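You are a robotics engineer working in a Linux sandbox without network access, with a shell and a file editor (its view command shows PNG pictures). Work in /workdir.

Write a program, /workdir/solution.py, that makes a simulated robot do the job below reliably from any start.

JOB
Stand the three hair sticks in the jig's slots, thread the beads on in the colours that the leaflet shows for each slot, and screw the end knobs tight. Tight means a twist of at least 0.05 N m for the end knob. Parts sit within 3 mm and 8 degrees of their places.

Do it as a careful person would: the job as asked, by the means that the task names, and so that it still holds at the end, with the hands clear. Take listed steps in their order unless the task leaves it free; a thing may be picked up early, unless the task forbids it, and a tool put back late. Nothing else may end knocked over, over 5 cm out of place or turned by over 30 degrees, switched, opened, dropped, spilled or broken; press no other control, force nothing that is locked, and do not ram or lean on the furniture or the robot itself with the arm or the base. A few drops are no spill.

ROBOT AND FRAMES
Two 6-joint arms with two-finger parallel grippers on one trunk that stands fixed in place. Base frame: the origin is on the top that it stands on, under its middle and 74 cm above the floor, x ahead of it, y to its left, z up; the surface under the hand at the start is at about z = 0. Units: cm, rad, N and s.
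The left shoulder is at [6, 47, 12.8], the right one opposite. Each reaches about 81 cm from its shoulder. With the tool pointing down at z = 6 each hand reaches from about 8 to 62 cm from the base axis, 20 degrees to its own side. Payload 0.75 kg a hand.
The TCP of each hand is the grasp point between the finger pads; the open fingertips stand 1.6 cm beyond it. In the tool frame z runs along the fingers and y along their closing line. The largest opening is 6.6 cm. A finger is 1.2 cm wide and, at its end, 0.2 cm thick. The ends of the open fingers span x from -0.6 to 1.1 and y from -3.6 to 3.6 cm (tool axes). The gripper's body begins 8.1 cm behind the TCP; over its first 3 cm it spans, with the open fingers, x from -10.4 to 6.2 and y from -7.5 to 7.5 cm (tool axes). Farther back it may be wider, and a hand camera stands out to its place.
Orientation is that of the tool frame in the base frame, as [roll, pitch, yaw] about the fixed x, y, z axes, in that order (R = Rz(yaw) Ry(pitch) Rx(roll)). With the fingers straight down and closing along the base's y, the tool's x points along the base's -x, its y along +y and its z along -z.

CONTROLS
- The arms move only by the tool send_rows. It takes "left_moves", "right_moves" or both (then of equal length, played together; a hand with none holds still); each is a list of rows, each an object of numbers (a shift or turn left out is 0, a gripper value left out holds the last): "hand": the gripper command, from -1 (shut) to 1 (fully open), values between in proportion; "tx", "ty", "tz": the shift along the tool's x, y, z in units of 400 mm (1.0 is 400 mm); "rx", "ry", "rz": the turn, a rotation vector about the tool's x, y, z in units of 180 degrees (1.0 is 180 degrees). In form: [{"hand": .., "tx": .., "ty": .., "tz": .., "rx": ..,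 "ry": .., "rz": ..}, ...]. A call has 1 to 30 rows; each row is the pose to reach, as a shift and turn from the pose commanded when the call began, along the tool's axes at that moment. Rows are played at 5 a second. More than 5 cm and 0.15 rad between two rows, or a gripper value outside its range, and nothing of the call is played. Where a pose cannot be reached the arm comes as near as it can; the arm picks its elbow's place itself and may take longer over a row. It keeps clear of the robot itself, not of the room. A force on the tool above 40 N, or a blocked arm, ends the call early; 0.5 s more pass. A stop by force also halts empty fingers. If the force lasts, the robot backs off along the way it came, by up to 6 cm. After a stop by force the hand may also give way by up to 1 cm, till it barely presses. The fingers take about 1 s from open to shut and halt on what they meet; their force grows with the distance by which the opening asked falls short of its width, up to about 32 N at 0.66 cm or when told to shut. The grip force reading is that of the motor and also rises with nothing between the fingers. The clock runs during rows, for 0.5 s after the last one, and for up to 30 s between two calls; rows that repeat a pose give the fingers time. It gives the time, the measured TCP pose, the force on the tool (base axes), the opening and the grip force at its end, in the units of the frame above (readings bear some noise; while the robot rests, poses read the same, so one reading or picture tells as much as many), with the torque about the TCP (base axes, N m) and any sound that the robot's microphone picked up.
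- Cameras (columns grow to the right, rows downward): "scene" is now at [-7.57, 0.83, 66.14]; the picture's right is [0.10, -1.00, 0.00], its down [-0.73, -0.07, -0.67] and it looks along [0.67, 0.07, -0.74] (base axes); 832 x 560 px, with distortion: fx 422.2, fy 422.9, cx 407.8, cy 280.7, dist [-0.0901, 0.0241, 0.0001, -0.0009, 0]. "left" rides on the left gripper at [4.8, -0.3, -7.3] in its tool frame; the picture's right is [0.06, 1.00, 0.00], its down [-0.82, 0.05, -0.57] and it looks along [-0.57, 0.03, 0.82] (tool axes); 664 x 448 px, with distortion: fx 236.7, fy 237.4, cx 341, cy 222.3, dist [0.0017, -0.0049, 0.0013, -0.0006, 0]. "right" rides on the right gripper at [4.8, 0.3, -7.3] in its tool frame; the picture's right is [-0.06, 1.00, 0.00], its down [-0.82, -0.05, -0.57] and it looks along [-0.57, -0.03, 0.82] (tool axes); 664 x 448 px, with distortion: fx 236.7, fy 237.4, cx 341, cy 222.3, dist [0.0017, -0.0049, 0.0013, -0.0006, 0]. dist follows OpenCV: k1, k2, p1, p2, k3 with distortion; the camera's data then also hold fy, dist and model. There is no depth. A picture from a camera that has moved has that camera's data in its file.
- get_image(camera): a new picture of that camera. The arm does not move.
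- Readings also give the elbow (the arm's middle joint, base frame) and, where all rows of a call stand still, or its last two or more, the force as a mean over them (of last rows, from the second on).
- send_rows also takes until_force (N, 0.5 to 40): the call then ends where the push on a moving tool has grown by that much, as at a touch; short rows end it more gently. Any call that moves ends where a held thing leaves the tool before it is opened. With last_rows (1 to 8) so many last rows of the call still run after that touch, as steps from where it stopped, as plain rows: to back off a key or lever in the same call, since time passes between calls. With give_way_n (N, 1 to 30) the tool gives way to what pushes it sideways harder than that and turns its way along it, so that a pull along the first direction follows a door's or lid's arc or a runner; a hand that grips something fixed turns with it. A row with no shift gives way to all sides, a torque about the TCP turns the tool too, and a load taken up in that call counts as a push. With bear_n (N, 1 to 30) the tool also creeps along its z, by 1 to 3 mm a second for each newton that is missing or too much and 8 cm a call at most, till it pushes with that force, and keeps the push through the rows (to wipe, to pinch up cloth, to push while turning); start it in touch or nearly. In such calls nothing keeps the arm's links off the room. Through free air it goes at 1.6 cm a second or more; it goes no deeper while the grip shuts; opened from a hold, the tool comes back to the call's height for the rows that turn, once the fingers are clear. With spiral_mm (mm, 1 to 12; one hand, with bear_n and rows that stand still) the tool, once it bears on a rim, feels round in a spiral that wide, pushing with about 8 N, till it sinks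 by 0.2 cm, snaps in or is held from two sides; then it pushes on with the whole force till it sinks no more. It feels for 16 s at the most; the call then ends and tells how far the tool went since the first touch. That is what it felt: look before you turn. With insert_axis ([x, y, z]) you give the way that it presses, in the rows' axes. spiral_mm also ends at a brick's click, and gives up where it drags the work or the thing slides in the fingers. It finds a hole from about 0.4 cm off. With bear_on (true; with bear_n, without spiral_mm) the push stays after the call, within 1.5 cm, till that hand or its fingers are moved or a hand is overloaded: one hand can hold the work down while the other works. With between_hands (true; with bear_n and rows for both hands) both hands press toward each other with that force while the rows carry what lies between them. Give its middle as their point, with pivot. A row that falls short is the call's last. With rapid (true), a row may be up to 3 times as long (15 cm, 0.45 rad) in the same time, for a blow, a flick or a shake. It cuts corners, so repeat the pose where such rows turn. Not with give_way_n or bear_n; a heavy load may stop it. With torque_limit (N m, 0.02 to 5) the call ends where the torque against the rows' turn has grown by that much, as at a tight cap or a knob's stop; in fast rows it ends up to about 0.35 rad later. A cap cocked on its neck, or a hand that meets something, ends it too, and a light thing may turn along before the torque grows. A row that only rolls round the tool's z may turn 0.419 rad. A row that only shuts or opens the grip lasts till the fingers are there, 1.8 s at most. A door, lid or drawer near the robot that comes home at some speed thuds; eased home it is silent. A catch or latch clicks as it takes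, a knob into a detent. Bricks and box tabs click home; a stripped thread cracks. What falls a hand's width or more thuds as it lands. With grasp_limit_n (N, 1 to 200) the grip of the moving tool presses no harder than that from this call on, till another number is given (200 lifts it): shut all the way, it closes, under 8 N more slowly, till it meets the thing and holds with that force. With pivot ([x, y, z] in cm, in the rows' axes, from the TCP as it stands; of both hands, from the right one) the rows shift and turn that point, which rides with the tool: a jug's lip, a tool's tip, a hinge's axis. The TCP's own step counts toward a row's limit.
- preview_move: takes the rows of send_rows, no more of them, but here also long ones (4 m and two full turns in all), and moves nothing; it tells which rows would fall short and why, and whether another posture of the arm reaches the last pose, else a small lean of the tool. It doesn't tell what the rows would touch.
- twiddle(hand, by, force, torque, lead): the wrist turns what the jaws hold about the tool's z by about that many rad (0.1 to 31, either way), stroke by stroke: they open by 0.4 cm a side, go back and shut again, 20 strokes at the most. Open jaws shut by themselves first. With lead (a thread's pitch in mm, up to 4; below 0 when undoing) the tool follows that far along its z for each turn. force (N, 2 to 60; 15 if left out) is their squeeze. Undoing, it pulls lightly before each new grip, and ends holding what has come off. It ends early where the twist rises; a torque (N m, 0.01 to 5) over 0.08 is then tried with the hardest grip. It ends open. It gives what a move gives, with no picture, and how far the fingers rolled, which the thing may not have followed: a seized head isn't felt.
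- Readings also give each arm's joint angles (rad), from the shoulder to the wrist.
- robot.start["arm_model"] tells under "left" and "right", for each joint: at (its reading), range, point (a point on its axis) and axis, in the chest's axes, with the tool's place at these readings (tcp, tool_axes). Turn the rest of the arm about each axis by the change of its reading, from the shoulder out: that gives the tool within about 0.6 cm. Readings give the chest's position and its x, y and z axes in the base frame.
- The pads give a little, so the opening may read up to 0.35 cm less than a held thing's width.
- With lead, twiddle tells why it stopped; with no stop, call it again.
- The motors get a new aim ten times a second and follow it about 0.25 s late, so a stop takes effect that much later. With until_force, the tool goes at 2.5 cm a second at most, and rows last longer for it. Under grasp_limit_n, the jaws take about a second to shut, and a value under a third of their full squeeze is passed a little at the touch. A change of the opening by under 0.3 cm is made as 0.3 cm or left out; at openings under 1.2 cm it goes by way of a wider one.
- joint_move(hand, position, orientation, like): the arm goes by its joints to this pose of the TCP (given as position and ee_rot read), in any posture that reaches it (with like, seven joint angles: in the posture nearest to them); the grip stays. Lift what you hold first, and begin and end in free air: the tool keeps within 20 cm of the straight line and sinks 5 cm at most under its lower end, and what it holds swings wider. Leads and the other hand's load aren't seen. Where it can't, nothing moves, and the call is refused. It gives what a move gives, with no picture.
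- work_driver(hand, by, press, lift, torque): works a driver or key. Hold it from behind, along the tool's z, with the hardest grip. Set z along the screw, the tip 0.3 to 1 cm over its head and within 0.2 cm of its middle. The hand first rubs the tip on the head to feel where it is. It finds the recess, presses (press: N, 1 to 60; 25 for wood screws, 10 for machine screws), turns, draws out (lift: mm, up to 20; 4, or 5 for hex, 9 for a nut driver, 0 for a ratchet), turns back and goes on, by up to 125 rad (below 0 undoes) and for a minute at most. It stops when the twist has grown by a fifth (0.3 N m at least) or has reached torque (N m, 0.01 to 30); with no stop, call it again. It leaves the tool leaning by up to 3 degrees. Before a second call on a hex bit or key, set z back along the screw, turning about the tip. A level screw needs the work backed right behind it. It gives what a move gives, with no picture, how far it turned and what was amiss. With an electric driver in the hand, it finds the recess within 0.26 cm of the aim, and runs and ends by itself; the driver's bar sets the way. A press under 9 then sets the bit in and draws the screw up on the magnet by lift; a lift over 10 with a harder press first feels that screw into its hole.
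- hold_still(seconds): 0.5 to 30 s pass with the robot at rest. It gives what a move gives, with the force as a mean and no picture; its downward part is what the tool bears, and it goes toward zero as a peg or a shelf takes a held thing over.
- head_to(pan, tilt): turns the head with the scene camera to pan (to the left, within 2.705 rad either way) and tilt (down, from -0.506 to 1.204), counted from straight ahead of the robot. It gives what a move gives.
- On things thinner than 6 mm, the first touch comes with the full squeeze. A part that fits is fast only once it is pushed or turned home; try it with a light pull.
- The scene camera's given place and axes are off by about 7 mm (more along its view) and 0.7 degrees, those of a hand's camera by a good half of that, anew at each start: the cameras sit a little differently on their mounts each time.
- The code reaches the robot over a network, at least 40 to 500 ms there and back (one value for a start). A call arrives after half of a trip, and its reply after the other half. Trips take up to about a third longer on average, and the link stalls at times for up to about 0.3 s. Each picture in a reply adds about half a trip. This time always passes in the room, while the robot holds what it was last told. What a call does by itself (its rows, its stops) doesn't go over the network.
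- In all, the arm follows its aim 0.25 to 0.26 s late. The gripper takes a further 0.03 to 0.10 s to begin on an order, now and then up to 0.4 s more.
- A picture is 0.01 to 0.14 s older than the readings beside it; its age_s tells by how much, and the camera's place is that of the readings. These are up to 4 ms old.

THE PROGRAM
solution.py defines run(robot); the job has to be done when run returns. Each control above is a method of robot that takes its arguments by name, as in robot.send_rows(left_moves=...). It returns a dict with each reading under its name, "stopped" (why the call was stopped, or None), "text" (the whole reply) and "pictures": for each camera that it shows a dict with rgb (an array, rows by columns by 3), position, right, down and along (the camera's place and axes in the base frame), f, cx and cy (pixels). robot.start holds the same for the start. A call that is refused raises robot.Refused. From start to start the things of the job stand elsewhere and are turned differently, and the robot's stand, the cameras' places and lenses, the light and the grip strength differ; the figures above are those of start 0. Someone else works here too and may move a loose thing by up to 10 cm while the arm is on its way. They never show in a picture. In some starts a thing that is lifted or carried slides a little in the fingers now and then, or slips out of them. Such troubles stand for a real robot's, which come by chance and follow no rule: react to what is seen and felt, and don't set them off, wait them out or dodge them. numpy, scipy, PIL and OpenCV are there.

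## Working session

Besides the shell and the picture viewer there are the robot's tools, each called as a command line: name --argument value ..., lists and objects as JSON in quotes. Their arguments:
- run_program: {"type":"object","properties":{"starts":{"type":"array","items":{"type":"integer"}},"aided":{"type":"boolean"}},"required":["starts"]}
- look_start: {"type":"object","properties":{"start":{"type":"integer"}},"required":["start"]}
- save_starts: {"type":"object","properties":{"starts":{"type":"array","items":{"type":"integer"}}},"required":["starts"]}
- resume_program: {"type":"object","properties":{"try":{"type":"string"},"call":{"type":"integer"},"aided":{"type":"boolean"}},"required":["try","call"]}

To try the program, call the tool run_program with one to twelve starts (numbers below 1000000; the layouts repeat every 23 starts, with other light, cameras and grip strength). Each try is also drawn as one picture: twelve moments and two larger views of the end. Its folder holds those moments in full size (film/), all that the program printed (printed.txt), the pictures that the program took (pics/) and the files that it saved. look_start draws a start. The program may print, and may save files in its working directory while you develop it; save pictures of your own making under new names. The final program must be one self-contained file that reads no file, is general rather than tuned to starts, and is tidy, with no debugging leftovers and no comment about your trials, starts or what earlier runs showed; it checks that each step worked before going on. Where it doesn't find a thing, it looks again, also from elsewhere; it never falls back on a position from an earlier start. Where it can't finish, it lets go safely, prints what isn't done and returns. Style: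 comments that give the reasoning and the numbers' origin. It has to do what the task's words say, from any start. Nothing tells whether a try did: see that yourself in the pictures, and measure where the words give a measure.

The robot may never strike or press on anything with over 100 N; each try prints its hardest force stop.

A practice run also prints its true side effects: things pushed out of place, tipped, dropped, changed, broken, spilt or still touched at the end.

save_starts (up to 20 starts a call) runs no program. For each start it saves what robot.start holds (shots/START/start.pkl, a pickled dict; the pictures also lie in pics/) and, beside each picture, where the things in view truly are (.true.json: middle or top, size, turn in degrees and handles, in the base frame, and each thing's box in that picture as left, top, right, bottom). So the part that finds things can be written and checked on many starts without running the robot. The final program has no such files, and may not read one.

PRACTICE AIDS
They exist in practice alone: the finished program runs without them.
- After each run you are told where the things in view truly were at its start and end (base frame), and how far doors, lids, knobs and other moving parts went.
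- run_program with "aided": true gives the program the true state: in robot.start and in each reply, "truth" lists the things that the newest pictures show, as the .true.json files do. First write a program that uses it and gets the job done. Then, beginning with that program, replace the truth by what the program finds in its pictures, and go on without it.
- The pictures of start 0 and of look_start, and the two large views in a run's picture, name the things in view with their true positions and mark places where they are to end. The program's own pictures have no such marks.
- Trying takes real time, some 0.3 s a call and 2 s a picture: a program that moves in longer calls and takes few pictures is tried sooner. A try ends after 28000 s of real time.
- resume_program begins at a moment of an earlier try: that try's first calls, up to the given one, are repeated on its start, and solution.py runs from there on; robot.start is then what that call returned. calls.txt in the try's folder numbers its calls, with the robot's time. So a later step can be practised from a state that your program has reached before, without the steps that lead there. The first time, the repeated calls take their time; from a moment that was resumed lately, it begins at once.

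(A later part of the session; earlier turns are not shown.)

View /workdir/v/a.png

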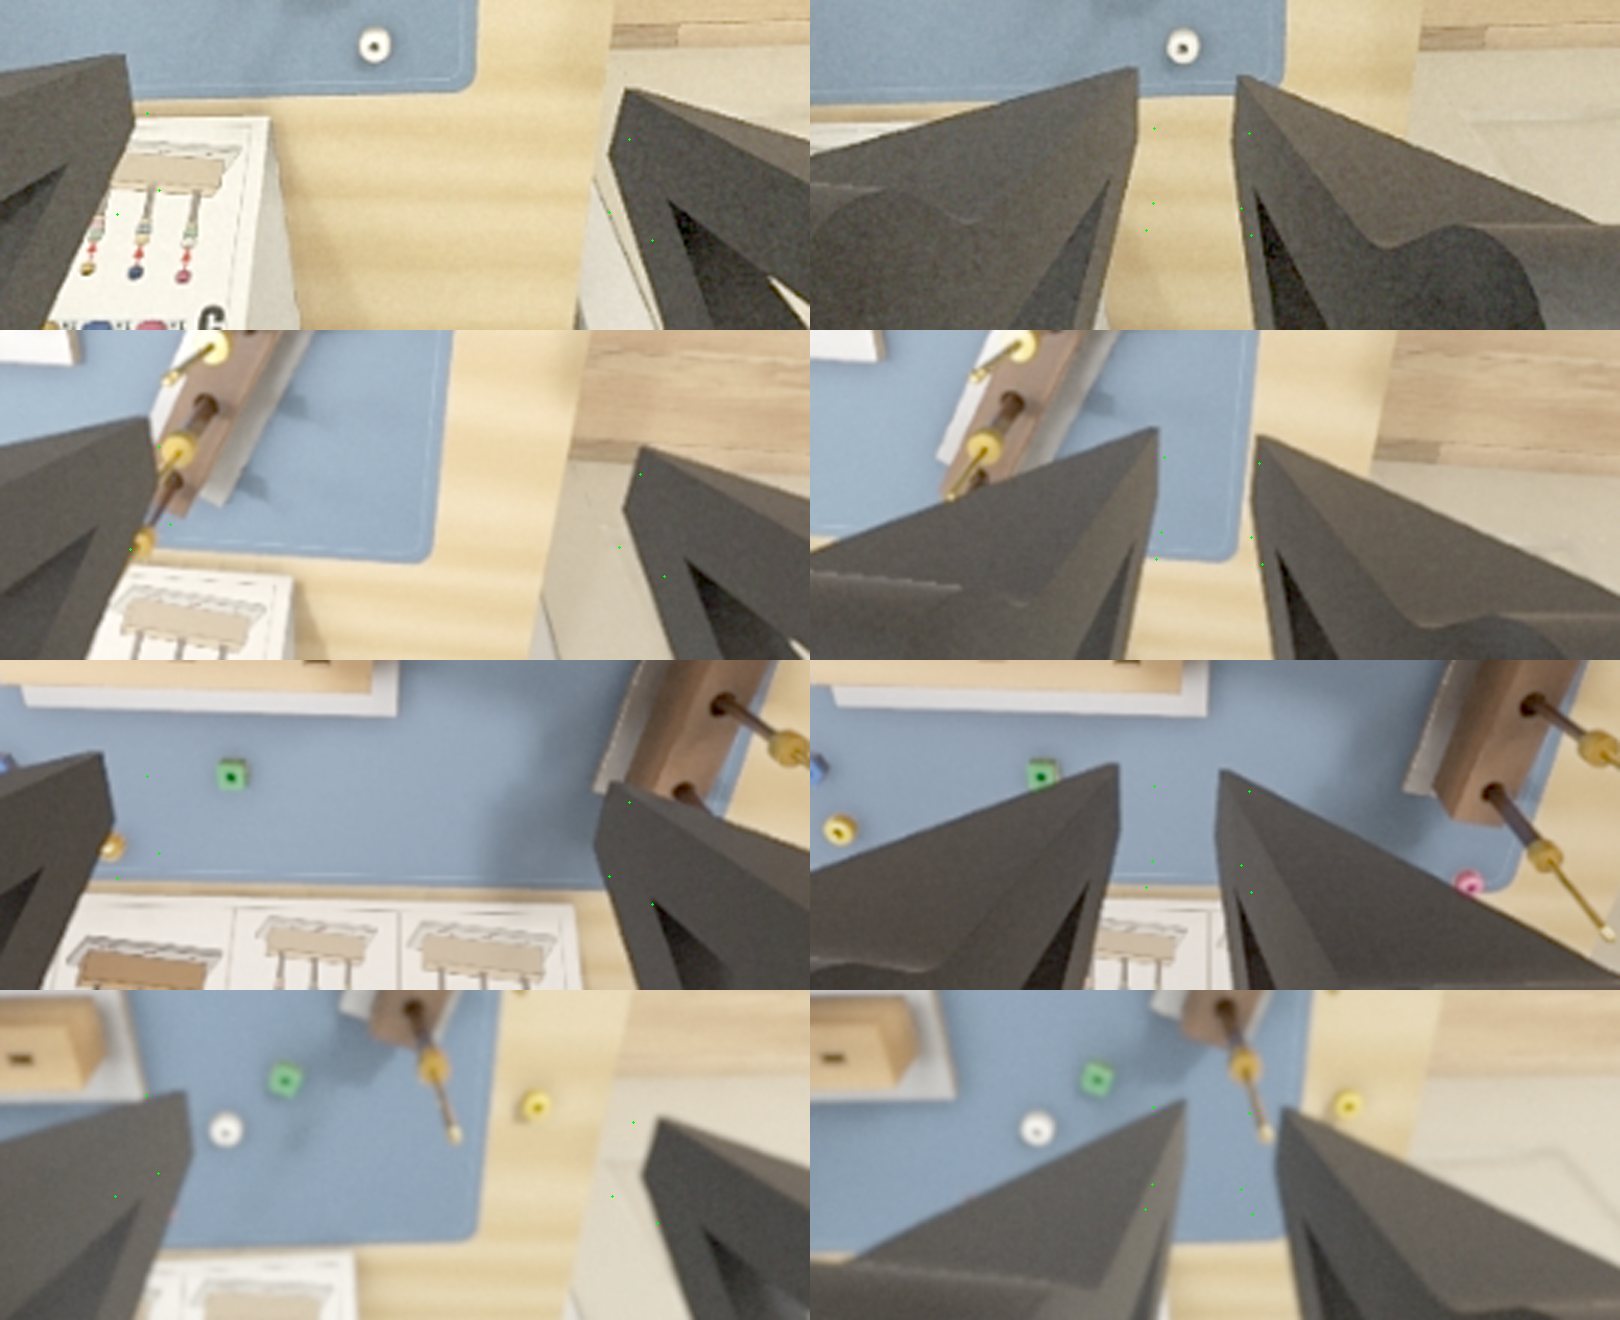

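```bash
cd /workdir; ls; ls dev runs; cat dev/base.py
```

```text
dev
mont.py
pics
runs
shots
solution.py
start0
v
zoom.py
dev:
a1.py
a2.py
a3.py
a4.py
a5.py
a6.py
arm.py
base.py
cal.py
e1.py
e2.py
e3.py
e4.py
vis.py

runs:
002_start2
003_start0
004_start0
005_start0
006_start1
006_start10
006_start11
006_start2
006_start3
006_start4
006_start7
006_start9
import numpy as np, cv2, pickle, time
from scipy.spatial.transform import Rotation as Rot
np.set_printoptions(precision=3, suppress=True, linewidth=170)
def rv(v): return Rot.from_rotvec(v).as_matrix()
def logR(R): return Rot.from_matrix(R).as_rotvec()
def rpy(e): return Rot.from_euler('xyz', e).as_matrix()
def to_rpy(R): return Rot.from_matrix(R).as_euler('xyz')
DOWN=np.diag([-1.,1,-1])
def down(yaw=0,tilt=0):
    return rv([0,0,yaw])@rv([0,-tilt,0])@DOWN
def ray(pic,uv):
    K=np.array([[pic['f'],0,pic['cx']],[0,pic['fy'],pic['cy']],[0,0,1.]])
    n=cv2.undistortPoints(np.array(uv,float).reshape(-1,1,2),K,np.array(pic['dist'],float)).reshape(-1,2)
    R=np.array([pic['right'],pic['down'],pic['along']]).T
    return np.c_[n,np.ones(len(n))]@R.T
def onz(pic,uv,z):
    d=ray(pic,uv); p=np.array(pic['position'])
    return p+d*((z-p[2])/d[:,2])[:,None]
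def proj(pic,P):
    K=np.array([[pic['f'],0,pic['cx']],[0,pic['fy'],pic['cy']],[0,0,1.]])
    R=np.array([pic['right'],pic['down'],pic['along']]).T
    c=(np.array(P,float).reshape(-1,3)-pic['position'])@R
    return cv2.projectPoints(c,np.zeros(3),np.zeros(3),K,np.array(pic['dist'],float))[0].reshape(-1,2)
class Kin:
    def __init__(s,m,chest=(0,0,12.8)):
        idx=[0,1,3,4,5,6]
        s.at=np.array(m['at'])[idx]; s.rng=np.array(m['range'])[idx]
        s.pt=np.array(m['point'])[idx]+chest; s.ax=np.array(m['axis'])[idx]
        s.ax/=np.linalg.norm(s.ax,axis=1)[:,None]
        s.tcp=np.array(m['tcp'])+chest; s.R=Rot.from_matrix(np.array(m['tool_axes']).T).as_matrix()
    def fk(s,q,jac=False):
        R=np.eye(3); t=np.zeros(3); A=[];P=[]
        for i in range(6):
            a=R@s.ax[i]; p=R@s.pt[i]+t; A.append(a);P.append(p)
            Q=rv(a*(q[i]-s.at[i])); R=Q@R; t=Q@(t-p)+p
        p=R@s.tcp+t; Rt=R@s.R
        if not jac: return p,Rt
        A=np.array(A);P=np.array(P)
        return p,Rt,np.vstack([np.cross(A,p-P).T,A.T])
    def ik(s,p,R,q):
        q=np.array(q,float)
        for k in range(60):
            a,B,J=s.fk(q,True)
            e=np.r_[p-a,20*logR(R@B.T)]; J=J.copy(); J[3:]*=20
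            if np.linalg.norm(e)<1e-4: break
            d=np.linalg.solve(J.T@J+1e-2*np.eye(6),J.T@e); d*=min(1,.3/np.abs(d).max())
            q=np.clip(q+d,s.rng[:,0],s.rng[:,1])
        return q,np.linalg.norm(e)
class Arm:
    def __init__(s,robot,side,log):
        s.r=robot; s.side=side; s.last=robot.start; s.log=log
        s.cp,s.cR=s.pose(); s.hand=1.
    def pose(s): return np.array(s.last[s.side+'_position']),rpy(s.last[s.side+'_ee_rot'])
    def q(s): return np.array(s.last[s.side+'_joint angles'])[[0,1,3,4,5,6]]
    def rec(s,tag,r):
        s.last=r
        s.log.append(dict(tag=tag,side=s.side,cp=s.cp.copy(),cR=s.cR.copy(),hand=s.hand,r=r))
    def rows(s,poses,hand=None,tag='rows',**kw):
        rows=[]
        for p,R in poses:
            t=s.cR.T@(p-s.cp)/40; w=logR(s.cR.T@R)/np.pi
            row=dict(tx=t[0],ty=t[1],tz=t[2],rx=w[0],ry=w[1],rz=w[2])
            if hand is not None: row['hand']=hand
            rows.append({k:float(v) for k,v in row.items()})
        r=s.r.send_rows(**{s.side+'_moves':rows},**kw)
        s.cp,s.cR=np.array(poses[-1][0],float),poses[-1][1]
        if hand is not None: s.hand=hand
        s.rec(tag,r)
        if r['stopped']: print('STOP',r['stopped'])
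        return r
    def go(s,p,R=None,step=3.,hold=0,hand=None,tag='go',**kw):
        p=np.array(p,float); R=s.cR if R is None else R
        w=logR(s.cR.T@R); n=int(max(1,np.ceil(np.linalg.norm(p-s.cp)/step),np.ceil(np.linalg.norm(w)/.14)))
        poses=[(s.cp+(p-s.cp)*k/n,s.cR@rv(w*k/n)) for k in range(1,n+1)]+[(p,R)]*hold
        for i in range(0,len(poses),30): r=s.rows(poses[i:i+30],hand,tag,**kw)
        return r
    def pic(s,cam=None,tag='pic'):
        r=s.r.get_image(camera=cam or s.side); 
        s.log.append(dict(tag=tag,side=s.side,cp=s.cp.copy(),cR=s.cR.copy(),hand=s.hand,r=r,prev=s.last))
        return r['pictures'][cam or s.side]
```

```bash
cd /workdir; cat dev/arm.py; cat dev/vis.py; cat dev/cal.py; cat dev/e4.py
```

```text
class Arm2:
    def __init__(s,robot,side,log):
        s.r=robot; s.side=side; s.log=log; s.k=Kin(robot.start['arm_model'][side])
        s.read(robot.start); s.cq=s.q.copy(); s.hand=1.
        s.x=np.array([[0,0,0,0,0,0],[3.5,11,9.5,12,3.5,2]]).T*1e-3
        s.P=np.array([np.diag([g*g,b*b]) for g,b in zip([3,10,10,4,5,3],[1.5,4,3,4,2,1.5])])*1e-6
    def read(s,r):
        s.last=r; q=np.array(r[s.side+'_joint angles'])[[0,1,3,4,5,6]]
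        s.p,s.R=np.array(r[s.side+'_position']),rpy(r[s.side+'_ee_rot'])
        s.q=s.k.ik(s.p,s.R,q)[0]
    def send(s,Q,hand=None,tag='go',**kw):
        cp,cR=s.k.fk(s.cq); rows=[]
        for q in Q:
            p,R=s.k.fk(q); t=cR.T@(p-cp)/40; w=logR(cR.T@R)/np.pi
            row=dict(tx=t[0],ty=t[1],tz=t[2],rx=w[0],ry=w[1],rz=w[2])
            if hand is not None: row['hand']=hand
            rows.append({k:float(v) for k,v in row.items()})
        r=s.r.send_rows(**{s.side+'_moves':rows},**kw); q0=s.q; s.read(r); s.cq=np.array(Q[-1])
        if r['stopped']: print('STOP',r['stopped']); s.cq=s.q.copy()
        s.log.append(dict(tag=tag,side=s.side,cq=s.cq.copy(),q=s.q.copy(),r=r,x=s.x.copy()))
        return r
    def go(s,p,R=None,step=3.,hold=1,hand=None,tag='go',learn=True,**kw):
        p=np.array(p,float); R=s.R if R is None else R
        w=logR(s.R.T@R); n=int(max(1,np.ceil(np.linalg.norm(p-s.p)/step),np.ceil(np.linalg.norm(w)/.11)))
        q=s.q; Q=[]; q0=s.q.copy(); sg=np.zeros(6); run=np.zeros(6)
        for k in range(1,n+1):
            q1,e=s.k.ik(s.p+(p-s.p)*k/n,s.R@rv(w*k/n),q)
            assert e<.01 and np.all(q1>s.k.rng[:,0]+.04) and np.all(q1<s.k.rng[:,1]-.04),(p,q1,e)
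            d=q1-q; run=np.where(d*run>0,run+d,d); sg=np.clip(run/.001,-1,1); q=q1
            Q.append(q+s.x[:,0]+sg*s.x[:,1])
        Q+=[Q[-1]]*hold
        for i in range(0,len(Q),30): r=s.send(Q[i:i+30],hand,tag,**kw)
        s.log[-1].update(want=q,run=run,wp=p)
        far=np.linalg.norm((s.q-q0)[:5])
        for j in range(6):
            s.P[j,0,0]+=([.005,.04,.04,.005,.02,.003][j]*far)**2+(3e-4)**2
            if learn and not r['stopped'] and abs(run[j])>.002 and (abs(s.q[j]-q0[j])>.002):
                H=np.array([1,np.sign(run[j])]); K=s.P[j]@H/(H@s.P[j]@H+.002**2)
                s.x[j]+=K*(s.cq[j]-s.q[j]-H@s.x[j]); s.P[j]-=np.outer(K,H@s.P[j])
        return r
    def grip(s,hand,**kw): return s.send([s.cq]*2,hand,'grip',**kw)
    def pic(s,cam=None,tag='pic'):
        r=s.r.get_image(camera=cam or s.side)
        s.log.append(dict(tag=tag,side=s.side,q=s.q.copy(),cq=s.cq.copy(),r=r,prev=s.last))
        return r['pictures'][cam or s.side]
from base import *
from scipy import ndimage as ndi
def TT(R,p):
    T=np.eye(4); T[:3,:3]=R; T[:3,3]=p; return T
def inv(T): return TT(T[:3,:3].T,-T[:3,:3].T@T[:3,3])
def app(T,P): return np.asarray(P,float)@T[:3,:3].T+T[:3,3]
def nudge(x): return TT(rv(x[3:6]),x[:3])
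class View:
    def __init__(s,pic):
        s.rgb=np.asarray(pic['rgb']); s.im=s.rgb.astype(np.float32)
        s.f=np.array([pic['f'],pic['fy']]); s.c=np.array([pic['cx'],pic['cy']]); s.d=np.array(pic['dist'],float)
        s.T=TT(Rot.from_matrix(np.array([pic['right'],pic['down'],pic['along']]).T).as_matrix(),pic['position'])
    def px(s,C):
        C=np.asarray(C,float); z=np.maximum(C[...,2],.3); x=C[...,0]/z; y=C[...,1]/z; r=np.minimum(x*x+y*y,4); k1,k2,p1,p2,k3=s.d
        g=1+r*(k1+r*(k2+r*k3))
        return np.stack([x*g+2*p1*x*y+p2*(r+2*x*x),y*g+p1*(r+2*y*y)+2*p2*x*y],-1)*s.f+s.c
    def rays(s,uv):
        K=np.array([[s.f[0],0,s.c[0]],[0,s.f[1],s.c[1]],[0,0,1.]])
        n=cv2.undistortPoints(np.array(uv,float).reshape(-1,1,2),K,s.d).reshape(-1,2)
        return np.c_[n,np.ones(len(n))]
    def at(s,uv,im=None):
        im=s.im if im is None else im
        sh=uv.shape[:-1]; m=uv.reshape(sh[0],-1,2).astype(np.float32)
        o=cv2.remap(im,m[...,0],m[...,1],cv2.INTER_CUBIC,borderMode=cv2.BORDER_REPLICATE)
        return o.reshape(*sh,-1)
    def edges(s,uv,n,reach):
        o=np.arange(-reach-2,reach+2.01,.5); t=np.c_[-n[:,1],n[:,0]]
        P=sum(s.at(uv[:,None]+o[None,:,None]*n[:,None]+k*t[:,None]) for k in (-1,0,1))/3
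        g=np.linalg.norm(P[:,2:]-P[:,:-2],axis=2); o=o[1:-1]
        w=g*np.exp(-.5*(o/reach)**2); w[:,:2]=0; w[:,-2:]=0
        i=np.clip(w.argmax(1),2,len(o)-3); r=np.arange(len(uv))
        G=np.stack([g[r,i+k] for k in range(-2,3)],1); G=np.maximum(G-.35*G.max(1,keepdims=True),0)
        off=o[i]+(G*np.arange(-2,3)*.5).sum(1)/(G.sum(1)+1e-6)
        h,wd=s.im.shape[:2]
        ok=(uv[:,0]>3)&(uv[:,0]<wd-4)&(uv[:,1]>3)&(uv[:,1]<h-4)
        return off,g[r,i]*ok,P[r,np.maximum(i-3,0)],P[r,np.minimum(i+5,P.shape[1]-1)]
def seg(a,b,n):
    a=np.array(a,float);b=np.array(b,float); t=(np.arange(n)+.5)/n
    return a+(b-a)*t[:,None],np.tile((b-a)/np.linalg.norm(b-a),(n,1))
def rect(x0,x1,y0,y1,z,d=.35):
    c=[(x0,y0,z),(x1,y0,z),(x1,y1,z),(x0,y1,z)]
    return [seg(c[i],c[(i+1)%4],max(2,int((x1-x0 if i%2==0 else y1-y0)/d))) for i in range(4)]
def circ(c,r,n):
    a=np.arange(n)*2*np.pi/n
    return np.array(c)+r*np.c_[np.cos(a),np.sin(a),0*a],np.c_[-np.sin(a),np.cos(a),0*a]
def hits_box(P,eye,lo,hi):
    d=eye-P; d=np.where(np.abs(d)<1e-9,1e-9,d)
    a=(np.array(lo)-P)/d; b=(np.array(hi)-P)/d
    return np.maximum(np.minimum(a,b).max(1),0)<np.maximum(a,b).min(1)
def draw(v,uv,path,s=3,box=None,col=(0,255,0),extra=None):
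    x0,y0,x1,y1=box or (0,0,v.im.shape[1],v.im.shape[0])
    im=cv2.resize(v.rgb[y0:y1,x0:x1,::-1].copy(),None,fx=s,fy=s,interpolation=cv2.INTER_CUBIC)
    for U,c in [(uv,col)]+(extra or []):
        for u in np.reshape(U,(-1,2)):
            if np.all(np.abs(u)<5000): cv2.circle(im,(int((u[0]-x0+.5)*s),int((u[1]-y0+.5)*s)),1,c,-1)
    if path: cv2.imwrite(path,im)
    return im
PLATE=(4.15,9.44,1.33); BLOCK=(1.59,8.18,5.6); PITCH=5.8
DOTS=np.array([(-2.89,y,PLATE[2]) for y in (-6.7,-5.8,-4.9,-.45,.45,5.8)])
def flat(x,y,yaw): return TT(rv([0,0,yaw]),[x,y,0])
def ortho(v,T,z,box,res):
    x,y=np.meshgrid(np.arange(box[0],box[1],res),np.arange(box[2],box[3],res),indexing='ij')
    C=app(inv(T),np.stack([x,y,np.full_like(x,z)],-1)); uv=v.px(C).astype(np.float32)
    h,w=v.im.shape[:2]
    ok=(C[...,2]>1)&(uv[...,0]>1)&(uv[...,0]<w-2)&(uv[...,1]>1)&(uv[...,1]<h-2)&(np.hypot(C[...,0],C[...,1])<2*C[...,2])
    return cv2.remap(v.im,uv[...,0],uv[...,1],cv2.INTER_LINEAR,borderMode=cv2.BORDER_REPLICATE),ok
def blur(a,s): return cv2.GaussianBlur(a,(0,0),s)
def shifted(a,d): return cv2.warpAffine(a,np.float32([[1,0,-d[1]],[0,1,-d[0]]]),a.shape[::-1])
def find_jig(v,T,box,yaws):
    res=.15
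    a,ok=ortho(v,T,PLATE[2],box,res); red=np.log((a[...,0]+20)/(a[...,1]+20))
    red=np.clip(blur(red,1.3)-cv2.morphologyEx(blur(red,1.3),cv2.MORPH_OPEN,np.ones((9,9))),0,.3)*ok/.3
    b,ok=ortho(v,T,BLOCK[2],box,res); g=blur(np.log(b[...,0]+20),1.5)
    dark=np.clip(cv2.morphologyEx(g,cv2.MORPH_CLOSE,np.ones((11,11)))-g,0,.5)*ok/.5
    dark=cv2.dilate(dark.astype(np.float32),np.ones((7,7))); red=red.astype(np.float32); red1=cv2.dilate(red,np.ones((3,3)))
    best=(-1,None)
    for yaw in yaws:
        R=rv([0,0,yaw])
        d=[shifted(red1,R@p/res) for p in DOTS]; s=[shifted(dark,R@[0,y,0]/res) for y in (-PITCH,0,PITCH)]
        gap=np.max([shifted(red,R@[DOTS[0,0],y,0]/res) for y in (-3,3,4.5,7.1)],0)
        sc=(np.mean(d,0)+np.min(d,0)+np.mean(s,0)+np.min(s,0))/4-gap/2
        sc=blur(sc,1); i=np.unravel_index(sc.argmax(),sc.shape)
        if sc[i]>best[0]: best=(sc[i],(box[0]+i[0]*res,box[2]+i[1]*res,yaw))
    return best
def jig_model():
    S=[]
    for (x,y,z),nx in ((PLATE,14),(BLOCK,8),((*BLOCK[:2],PLATE[2]),8),((*PLATE[:2],0),14)):
        c=[(-x,-y,z),(x,-y,z),(x,y,z),(-x,y,z)]
        S+=[seg(c[i],c[(i+1)%4],[nx,30][i%2]) for i in range(4)]
    S+=[circ(d,.286,10) for d in DOTS]
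    return np.vstack([s[0] for s in S]),np.vstack([s[1] for s in S]),np.concatenate([[i]*len(s[0]) for i,s in enumerate(S)])
JP,JT,JI=jig_model()
def jig_edges(v,T,reach):
    Ti=inv(T); C=app(Ti,JP); uv=v.px(C); d=v.px(app(Ti,JP+.01*JT))-uv; d/=np.linalg.norm(d,axis=1)[:,None]+1e-9; n=np.c_[d[:,1],-d[:,0]]
    off,s,a,b=v.edges(uv,n,reach); eye=T[:3,3]; lo=np.array(BLOCK)-.03
    vis=~hits_box(JP,eye,lo*[-1,-1,0],lo+[0,0,0])&(C[:,2]>2)
    for k,(ax,sg) in enumerate([(1,-1),(0,1),(1,1),(0,-1)]):
        if sg*eye[ax]>PLATE[ax]: vis&=JI!=k
        if sg*eye[ax]>BLOCK[ax]-.5: vis&=JI!=k+4
        if sg*eye[ax]<BLOCK[ax]+2: vis&=JI!=k+8
        vis&=JI!=k+12
    ok=vis&(s>12)&(a.max(1)>62)&(b.max(1)>62)
    return JP[ok],(uv+off[:,None]*n)[ok],n[ok]
from vis import *
from scipy.optimize import least_squares
def frames(k,q):
    R=np.eye(3); t=np.zeros(3); A=[];P=[]
    for i in range(6):
        a=R@k.ax[i]; p=R@k.pt[i]+t; A.append(a);P.append(p)
        Q=rv(a*(q[i]-k.at[i])); R=Q@R; t=Q@(t-p)+p
    return np.array(A),np.array(P),TT(R@k.R,R@k.tcp+t)
def torque(k,q):
    A,P,T=frames(k,q); C=[(P[1]+P[2])/2,(P[2]+P[4])/2,P[4]+8*T[:3,2]]; m=[.8,.8,1.2]; first=[1,2,4]
    return np.array([sum(mi*.0981*np.cross(c-P[j],[0,0,-1])@A[j] for c,mi,f in zip(C,m,first) if j<=f) for j in range(6)])
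class Cal:
    def __init__(s,k,M0):
        s.k=k; s.M0=M0; s.x=np.zeros(16)
        s.sd=np.r_[[.03]*6,.003,.005,.01,.01,[.3]*3,[.006]*3]
    def tool(s,q,x=None,tau=None):
        x=s.x if x is None else x; tau=torque(s.k,q) if tau is None else tau
        return TT(*s.k.fk(q+x[:6]+np.r_[0,x[6:10],0]*tau)[::-1])
    def cam(s,q,x=None,tau=None):
        x=s.x if x is None else x
        return s.tool(q,x,tau)@s.M0@nudge(x[10:16])
def fit_pose(v,T,J,reaches=(6,4,3,2,2),sd=(1,.03),pts=None):
    T0=T
    for reach in reaches:
        P,m,n=jig_edges(v,inv(J)@T,reach); P=app(J,P)
        if len(P)<30: return None,0
        def f(x):
            T1=T@nudge(x); D=inv(T0)@T1
            return np.r_[((v.px(app(inv(T1),P))-m)*n).sum(1),D[:3,3]/sd[0]*.3,logR(D[:3,:3])/sd[1]*.3]
        s=least_squares(f,np.zeros(6),loss='cauchy',f_scale=reach/6); T=T@nudge(s.x)
    return T,(np.abs(s.fun[:-6])<.5).sum()
def hole(v,u,r):
    x0,y0=int(round(u[0])),int(round(u[1])); w=int(r*2.2)+2
    if x0<w or y0<w or x0>=664-w or y0>=448-w: return None
    g=v.im[y0-w:y0+w+1,x0-w:x0+w+1].max(2); yy,xx=np.mgrid[-w:w+1,-w:w+1]
    c=cv2.morphologyEx(g,cv2.MORPH_CLOSE,cv2.getStructuringElement(cv2.MORPH_ELLIPSE,(2*int(r*1.3+1)+1,)*2))
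    d=(c-g)/(c+10); d*=np.hypot(xx,yy)<w
    if d.max()<.4 or c[np.unravel_index(d.argmax(),d.shape)]<90: return None
    lab,_=ndi.label(d>.4*d.max()); m=(lab==lab.flat[d.argmax()])*(d-.3*d.max())
    return np.array([x0+(m*xx).sum()/m.sum(),y0+(m*yy).sum()/m.sum()])
def reach(A,p,yaw):
    p=np.array(p,float); sh=A.k.pt[1]; a=np.arctan2(p[1]-sh[1],p[0]-sh[0])
    for t in np.arange(0,.9,.05):
        R=rv([0,0,a])@rv([0,-t,0])@rv([0,0,yaw-a])@DOWN
        w=p-20.1*R[:,2]
        if np.linalg.norm(w-sh)<57: return p,R
def run(robot):
    log=[]
    L=Arm2(robot,'left',log); R=Arm2(robot,'right',log)
    try:
        L.go([*L.p[:2],30],down(0)); R.go([*R.p[:2],28],down(0))
        L.pic(tag='open'); L.grip(0.); L.pic(tag='half'); L.grip(-.6); L.pic(tag='narrow'); L.grip(1.)
        R.go([25,-35,28],down(0)); L.go([22,50,32],down(0))
        robot.head_to(pan=.33,tilt=.95)
        v=View(L.pic('scene',tag='scene'))
        sc,j=find_jig(v,v.T,(15,55,-10,40),np.radians(np.arange(-45,46,3))); J=np.array([j[0],j[1],0]); print(sc,j)
        for p,y in [([-10,22,24],0),([4,22,23],0),([4,22,23],-1),([0,6,22],-.9),([0,0,22],0),([0,0,21],.8),([-11,2,21],0),([-10,-12,20],0),([3,-14,20],0),([3,-12,20],1),([6,0,21],-.3),([0,0,14],0)]:
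            L.go(*reach(L,J+p,y)); L.pic(tag='survey')
        L.go(J+[0,0,28],down(0)); L.go([25,45,30],down(0))
        for p,y in [([-10,-20,22],0),([-6,-16,20],1.2),([4,-22,20],1.2),([6,-22,18],0),([0,-12,20],.5)]:
            R.go(*reach(R,J+p,y)); R.pic(tag='survey')
        R.go([25,-35,28],down(0))
        print(L.x.T*1000,R.x.T*1000)
    finally:
        pickle.dump((robot.start,log),open('log.pkl','wb'))
```

View /workdir/start0/pics/000_scene.png

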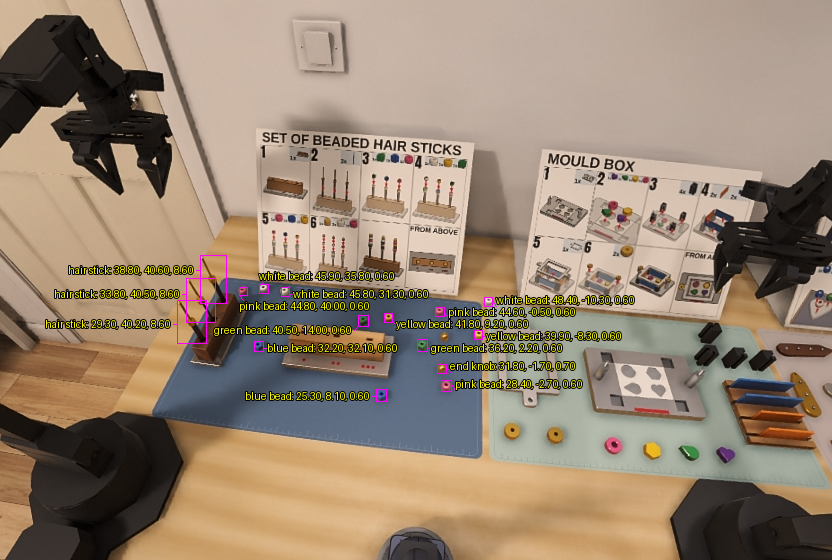

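```bash
cd /workdir; ls v | head -100; ls runs/006_start1 runs/006_start1/pics runs/005_start0/pics; cat dev/a5.py; cat dev/a6.py; cat mont.py
```

```text
a.png
b.png
c.png
cal.pkl
cal0.pkl
m0.png
m1.png
m2.png
z.png
z1.png
z2.png
z3.png
z4.png
runs/005_start0/pics:
000_left.json
000_left.png
000_right.json
000_right.png
000_scene.json
000_scene.png
003_left.json
003_left.png
005_left.json
005_left.png
008_left.json
008_left.png
010_left.json
010_left.png
012_left.json
012_left.png
015_left.json
015_left.png
019_right.json
019_right.png
020_scene.json
020_scene.png
022_right.json
022_right.png
024_right.json
024_right.png
027_right.json
027_right.png
029_right.json
029_right.png
031_right.json
031_right.png
034_right.json
034_right.png
036_right.json
036_right.png
038_right.json
038_right.png
041_right.json
041_right.png
043_right.json
043_right.png
045_right.json
045_right.png
048_right.json
048_right.png
052_left.json
052_left.png

runs/006_start1:
calls.txt
film
film.png
log.pkl
pics
printed.txt
solution.py

runs/006_start1/pics:
000_left.json
000_left.png
000_right.json
000_right.png
000_scene.json
000_scene.png
003_left.json
003_left.png
005_left.json
005_left.png
008_left.json
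008_left.png
014_scene.json
014_scene.png
016_left.json
016_left.png
018_left.json
018_left.png
021_left.json
021_left.png
023_left.json
023_left.png
026_left.json
026_left.png
028_left.json
028_left.png
030_left.json
030_left.png
033_left.json
033_left.png
035_left.json
035_left.png
038_left.json
038_left.png
040_left.json
040_left.png
042_left.json
042_left.png
048_right.json
048_right.png
050_right.json
050_right.png
053_right.json
053_right.png
055_right.json
055_right.png
058_right.json
058_right.png
import sys; sys.path.insert(0,'dev')
from cal import *
out={}
for st in sys.argv[1:]:
  start,log=pickle.load(open(f'runs/006_start{st}/log.pkl','rb'))
  sv=View([e for e in log if e['tag']=='scene'][0]['r']['pictures']['scene'])
  B={tuple(t['centre']) for e in log if 'truth' in e['r'] for c in (e['r']['truth'].values() if isinstance(e['r']['truth'],dict) else [e['r']['truth']]) for t in (c if isinstance(c,list) else []) if t['name'].endswith(' bead')}
  B=np.array(list(B))+[0,0,.6]
  j0=np.array(find_jig(sv,sv.T,(15,55,-10,40),[0])[1])
  for side in ('left','right'):
    k=Kin(start['arm_model'][side]); E=[e for e in log if e['tag']=='survey' and e['side']==side]
    V=[View(e['r']['pictures'][side]) for e in E]; Q=[e['q'] for e in E]; tau=[torque(k,q) for q in Q]
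    M0=inv(TT(*k.fk(Q[0])[::-1]))@V[0].T; c=Cal(k,M0); j=j0.copy()
    M={};H={}
    def solve():
        def f(z):
            J=flat(*z[16:19]); o=[z[:16]/c.sd*.5,(z[16:19]-j0)/[1,1,.02]*.5]
            for i in range(len(V)):
                Ti=inv(c.cam(Q[i],z[:16],tau[i]))
                if i in M: P,m,n=M[i]; o.append(.3*((V[i].px(app(Ti@J,P))-m)*n).sum(1))
                if i in H and len(H[i][0]): o.append((V[i].px(app(Ti,H[i][0]))-H[i][1]).ravel())
            return np.concatenate(o)
        s=least_squares(f,np.r_[c.x,j],loss='soft_l1',f_scale=.5,x_scale=np.r_[c.sd,1,1,.02]); c.x=s.x[:16]; return s.x[16:]
    for i in ([4,3,5,6,11,10,0,1,2,7,8,9] if side=='left' else [4,1,2,0,3]):
        T=c.cam(Q[i]); J=flat(*j)
        sc,jj=find_jig(V[i],T,(j[0]-14,j[0]+14,j[1]-16,j[1]+16),np.radians(np.arange(-10,11,2)))
        if sc>.5: T=J@inv(flat(*jj))@T
        elif not M: continue
        T,n=fit_pose(V[i],T,J)
        if n>80: M[i]=jig_edges(V[i],inv(J)@T,2); j=solve()
    Ts={}
    for it in range(2):
      for i in range(len(V)):
        T=c.cam(Q[i]); J=flat(*j)
        if it==0: T=flat(*j0)@inv(flat(*j0))@T
        C=app(inv(T),B); uv=V[i].px(C); P=[];m=[]
        for b,u,cc in zip(B,uv,C):
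            if cc[2]>5 and np.linalg.norm(cc)<40:
                h=hole(V[i],u,max(2.5,.3*237/cc[2]))
                if h is not None: P.append(b); m.append(h)
        H[i]=(np.array(P).reshape(-1,3),np.array(m).reshape(-1,2))
      j=solve()
    print(st,side,len(M),[len(H[i][0]) for i in H],'dq',np.degrees(c.x[:6]).round(1),'sag',(c.x[6:10]*1000).round(1),'mnt',c.x[10:13].round(2),np.degrees(c.x[13:]).round(1),j)
    J=flat(*j); res=[]
    for i in M:
        T0=c.cam(Q[i]); P,m,n=M[i]
        f=lambda x:np.r_[.5*((V[i].px(app(inv(T0@nudge(x))@J,P))-m)*n).sum(1),(V[i].px(app(inv(T0@nudge(x)),H[i][0]))-H[i][1]).ravel()]
        T=T0@nudge(least_squares(f,np.zeros(6),loss='cauchy',f_scale=.4).x)
        D=T@inv(T0); tp=c.tool(Q[i])[:3,3]
        res.append(np.r_[app(D,tp)-tp,np.degrees(logR(D[:3,:3]))])
    res=np.array(res); print('   rms tcp',np.sqrt((res**2).mean(0)).round(2),'max',np.abs(res).max(0).round(2))
    out[st,side]=(c.x,j,M0)
pickle.dump(out,open('v/cal.pkl','wb'))
import sys; sys.path.insert(0,'dev')
from cal import *
ims=[]
for st in (1,2,7,11):
    start,log=pickle.load(open(f'runs/006_start{st}/log.pkl','rb'))
    row=[]
    for e in log:
        if e['tag'] in('open','narrow'):
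            v=View(e['r']['pictures']['left']); k=Kin(start['arm_model']['left'])
            M0=inv(TT(*k.fk(e['q'])[::-1]))@v.T; w=e['prev']['left_gripper_width']
            P=[(x,s*w/2,z) for s in(-1,1) for x,z in((.6,1.6),(-.6,1.6),(0,0))]
            v.rgb=(255*(v.im/255)**.5).astype(np.uint8)
            row.append(draw(v,v.px(app(inv(M0),P)),None,s=3,box=(210,140,480,250)))
            if st==1: print(w,M0.round(4))
    ims.append(np.hstack(row))
cv2.imwrite('v/a.png',np.vstack(ims))
import sys, cv2, numpy as np
# mont.py out cols scale [crop x0,y0,x1,y1|-] files...
o=sys.argv[1]; c=int(sys.argv[2]); s=float(sys.argv[3]); cr=sys.argv[4]; fs=sys.argv[5:]
ims=[]
for f in fs:
    im=cv2.imread(f)
    if cr!='-':
        x0,y0,x1,y1=map(int,cr.split(',')); im=im[y0:y1,x0:x1]
    im=cv2.resize(im,None,fx=s,fy=s,interpolation=cv2.INTER_CUBIC if s>1 else cv2.INTER_AREA)
    cv2.putText(im,f.split('/')[-1][:-4],(3,14),0,.5,(0,255,0),1)
    ims.append(im)
h=max(i.shape[0] for i in ims); w=max(i.shape[1] for i in ims)
ims=[np.pad(i,((0,h-i.shape[0]),(0,w-i.shape[1]),(0,0))) for i in ims]
while len(ims)%c: ims.append(np.zeros_like(ims[0]))
cv2.imwrite(o,np.vstack([np.hstack(ims[k:k+c]) for k in range(0,len(ims),c)]))
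```

```bash
cd /workdir; python mont.py v/a.png 3 1 - runs/006_start1/pics/0{03,16,18,23,26,42}_left.png
```

```text
(no output)
```

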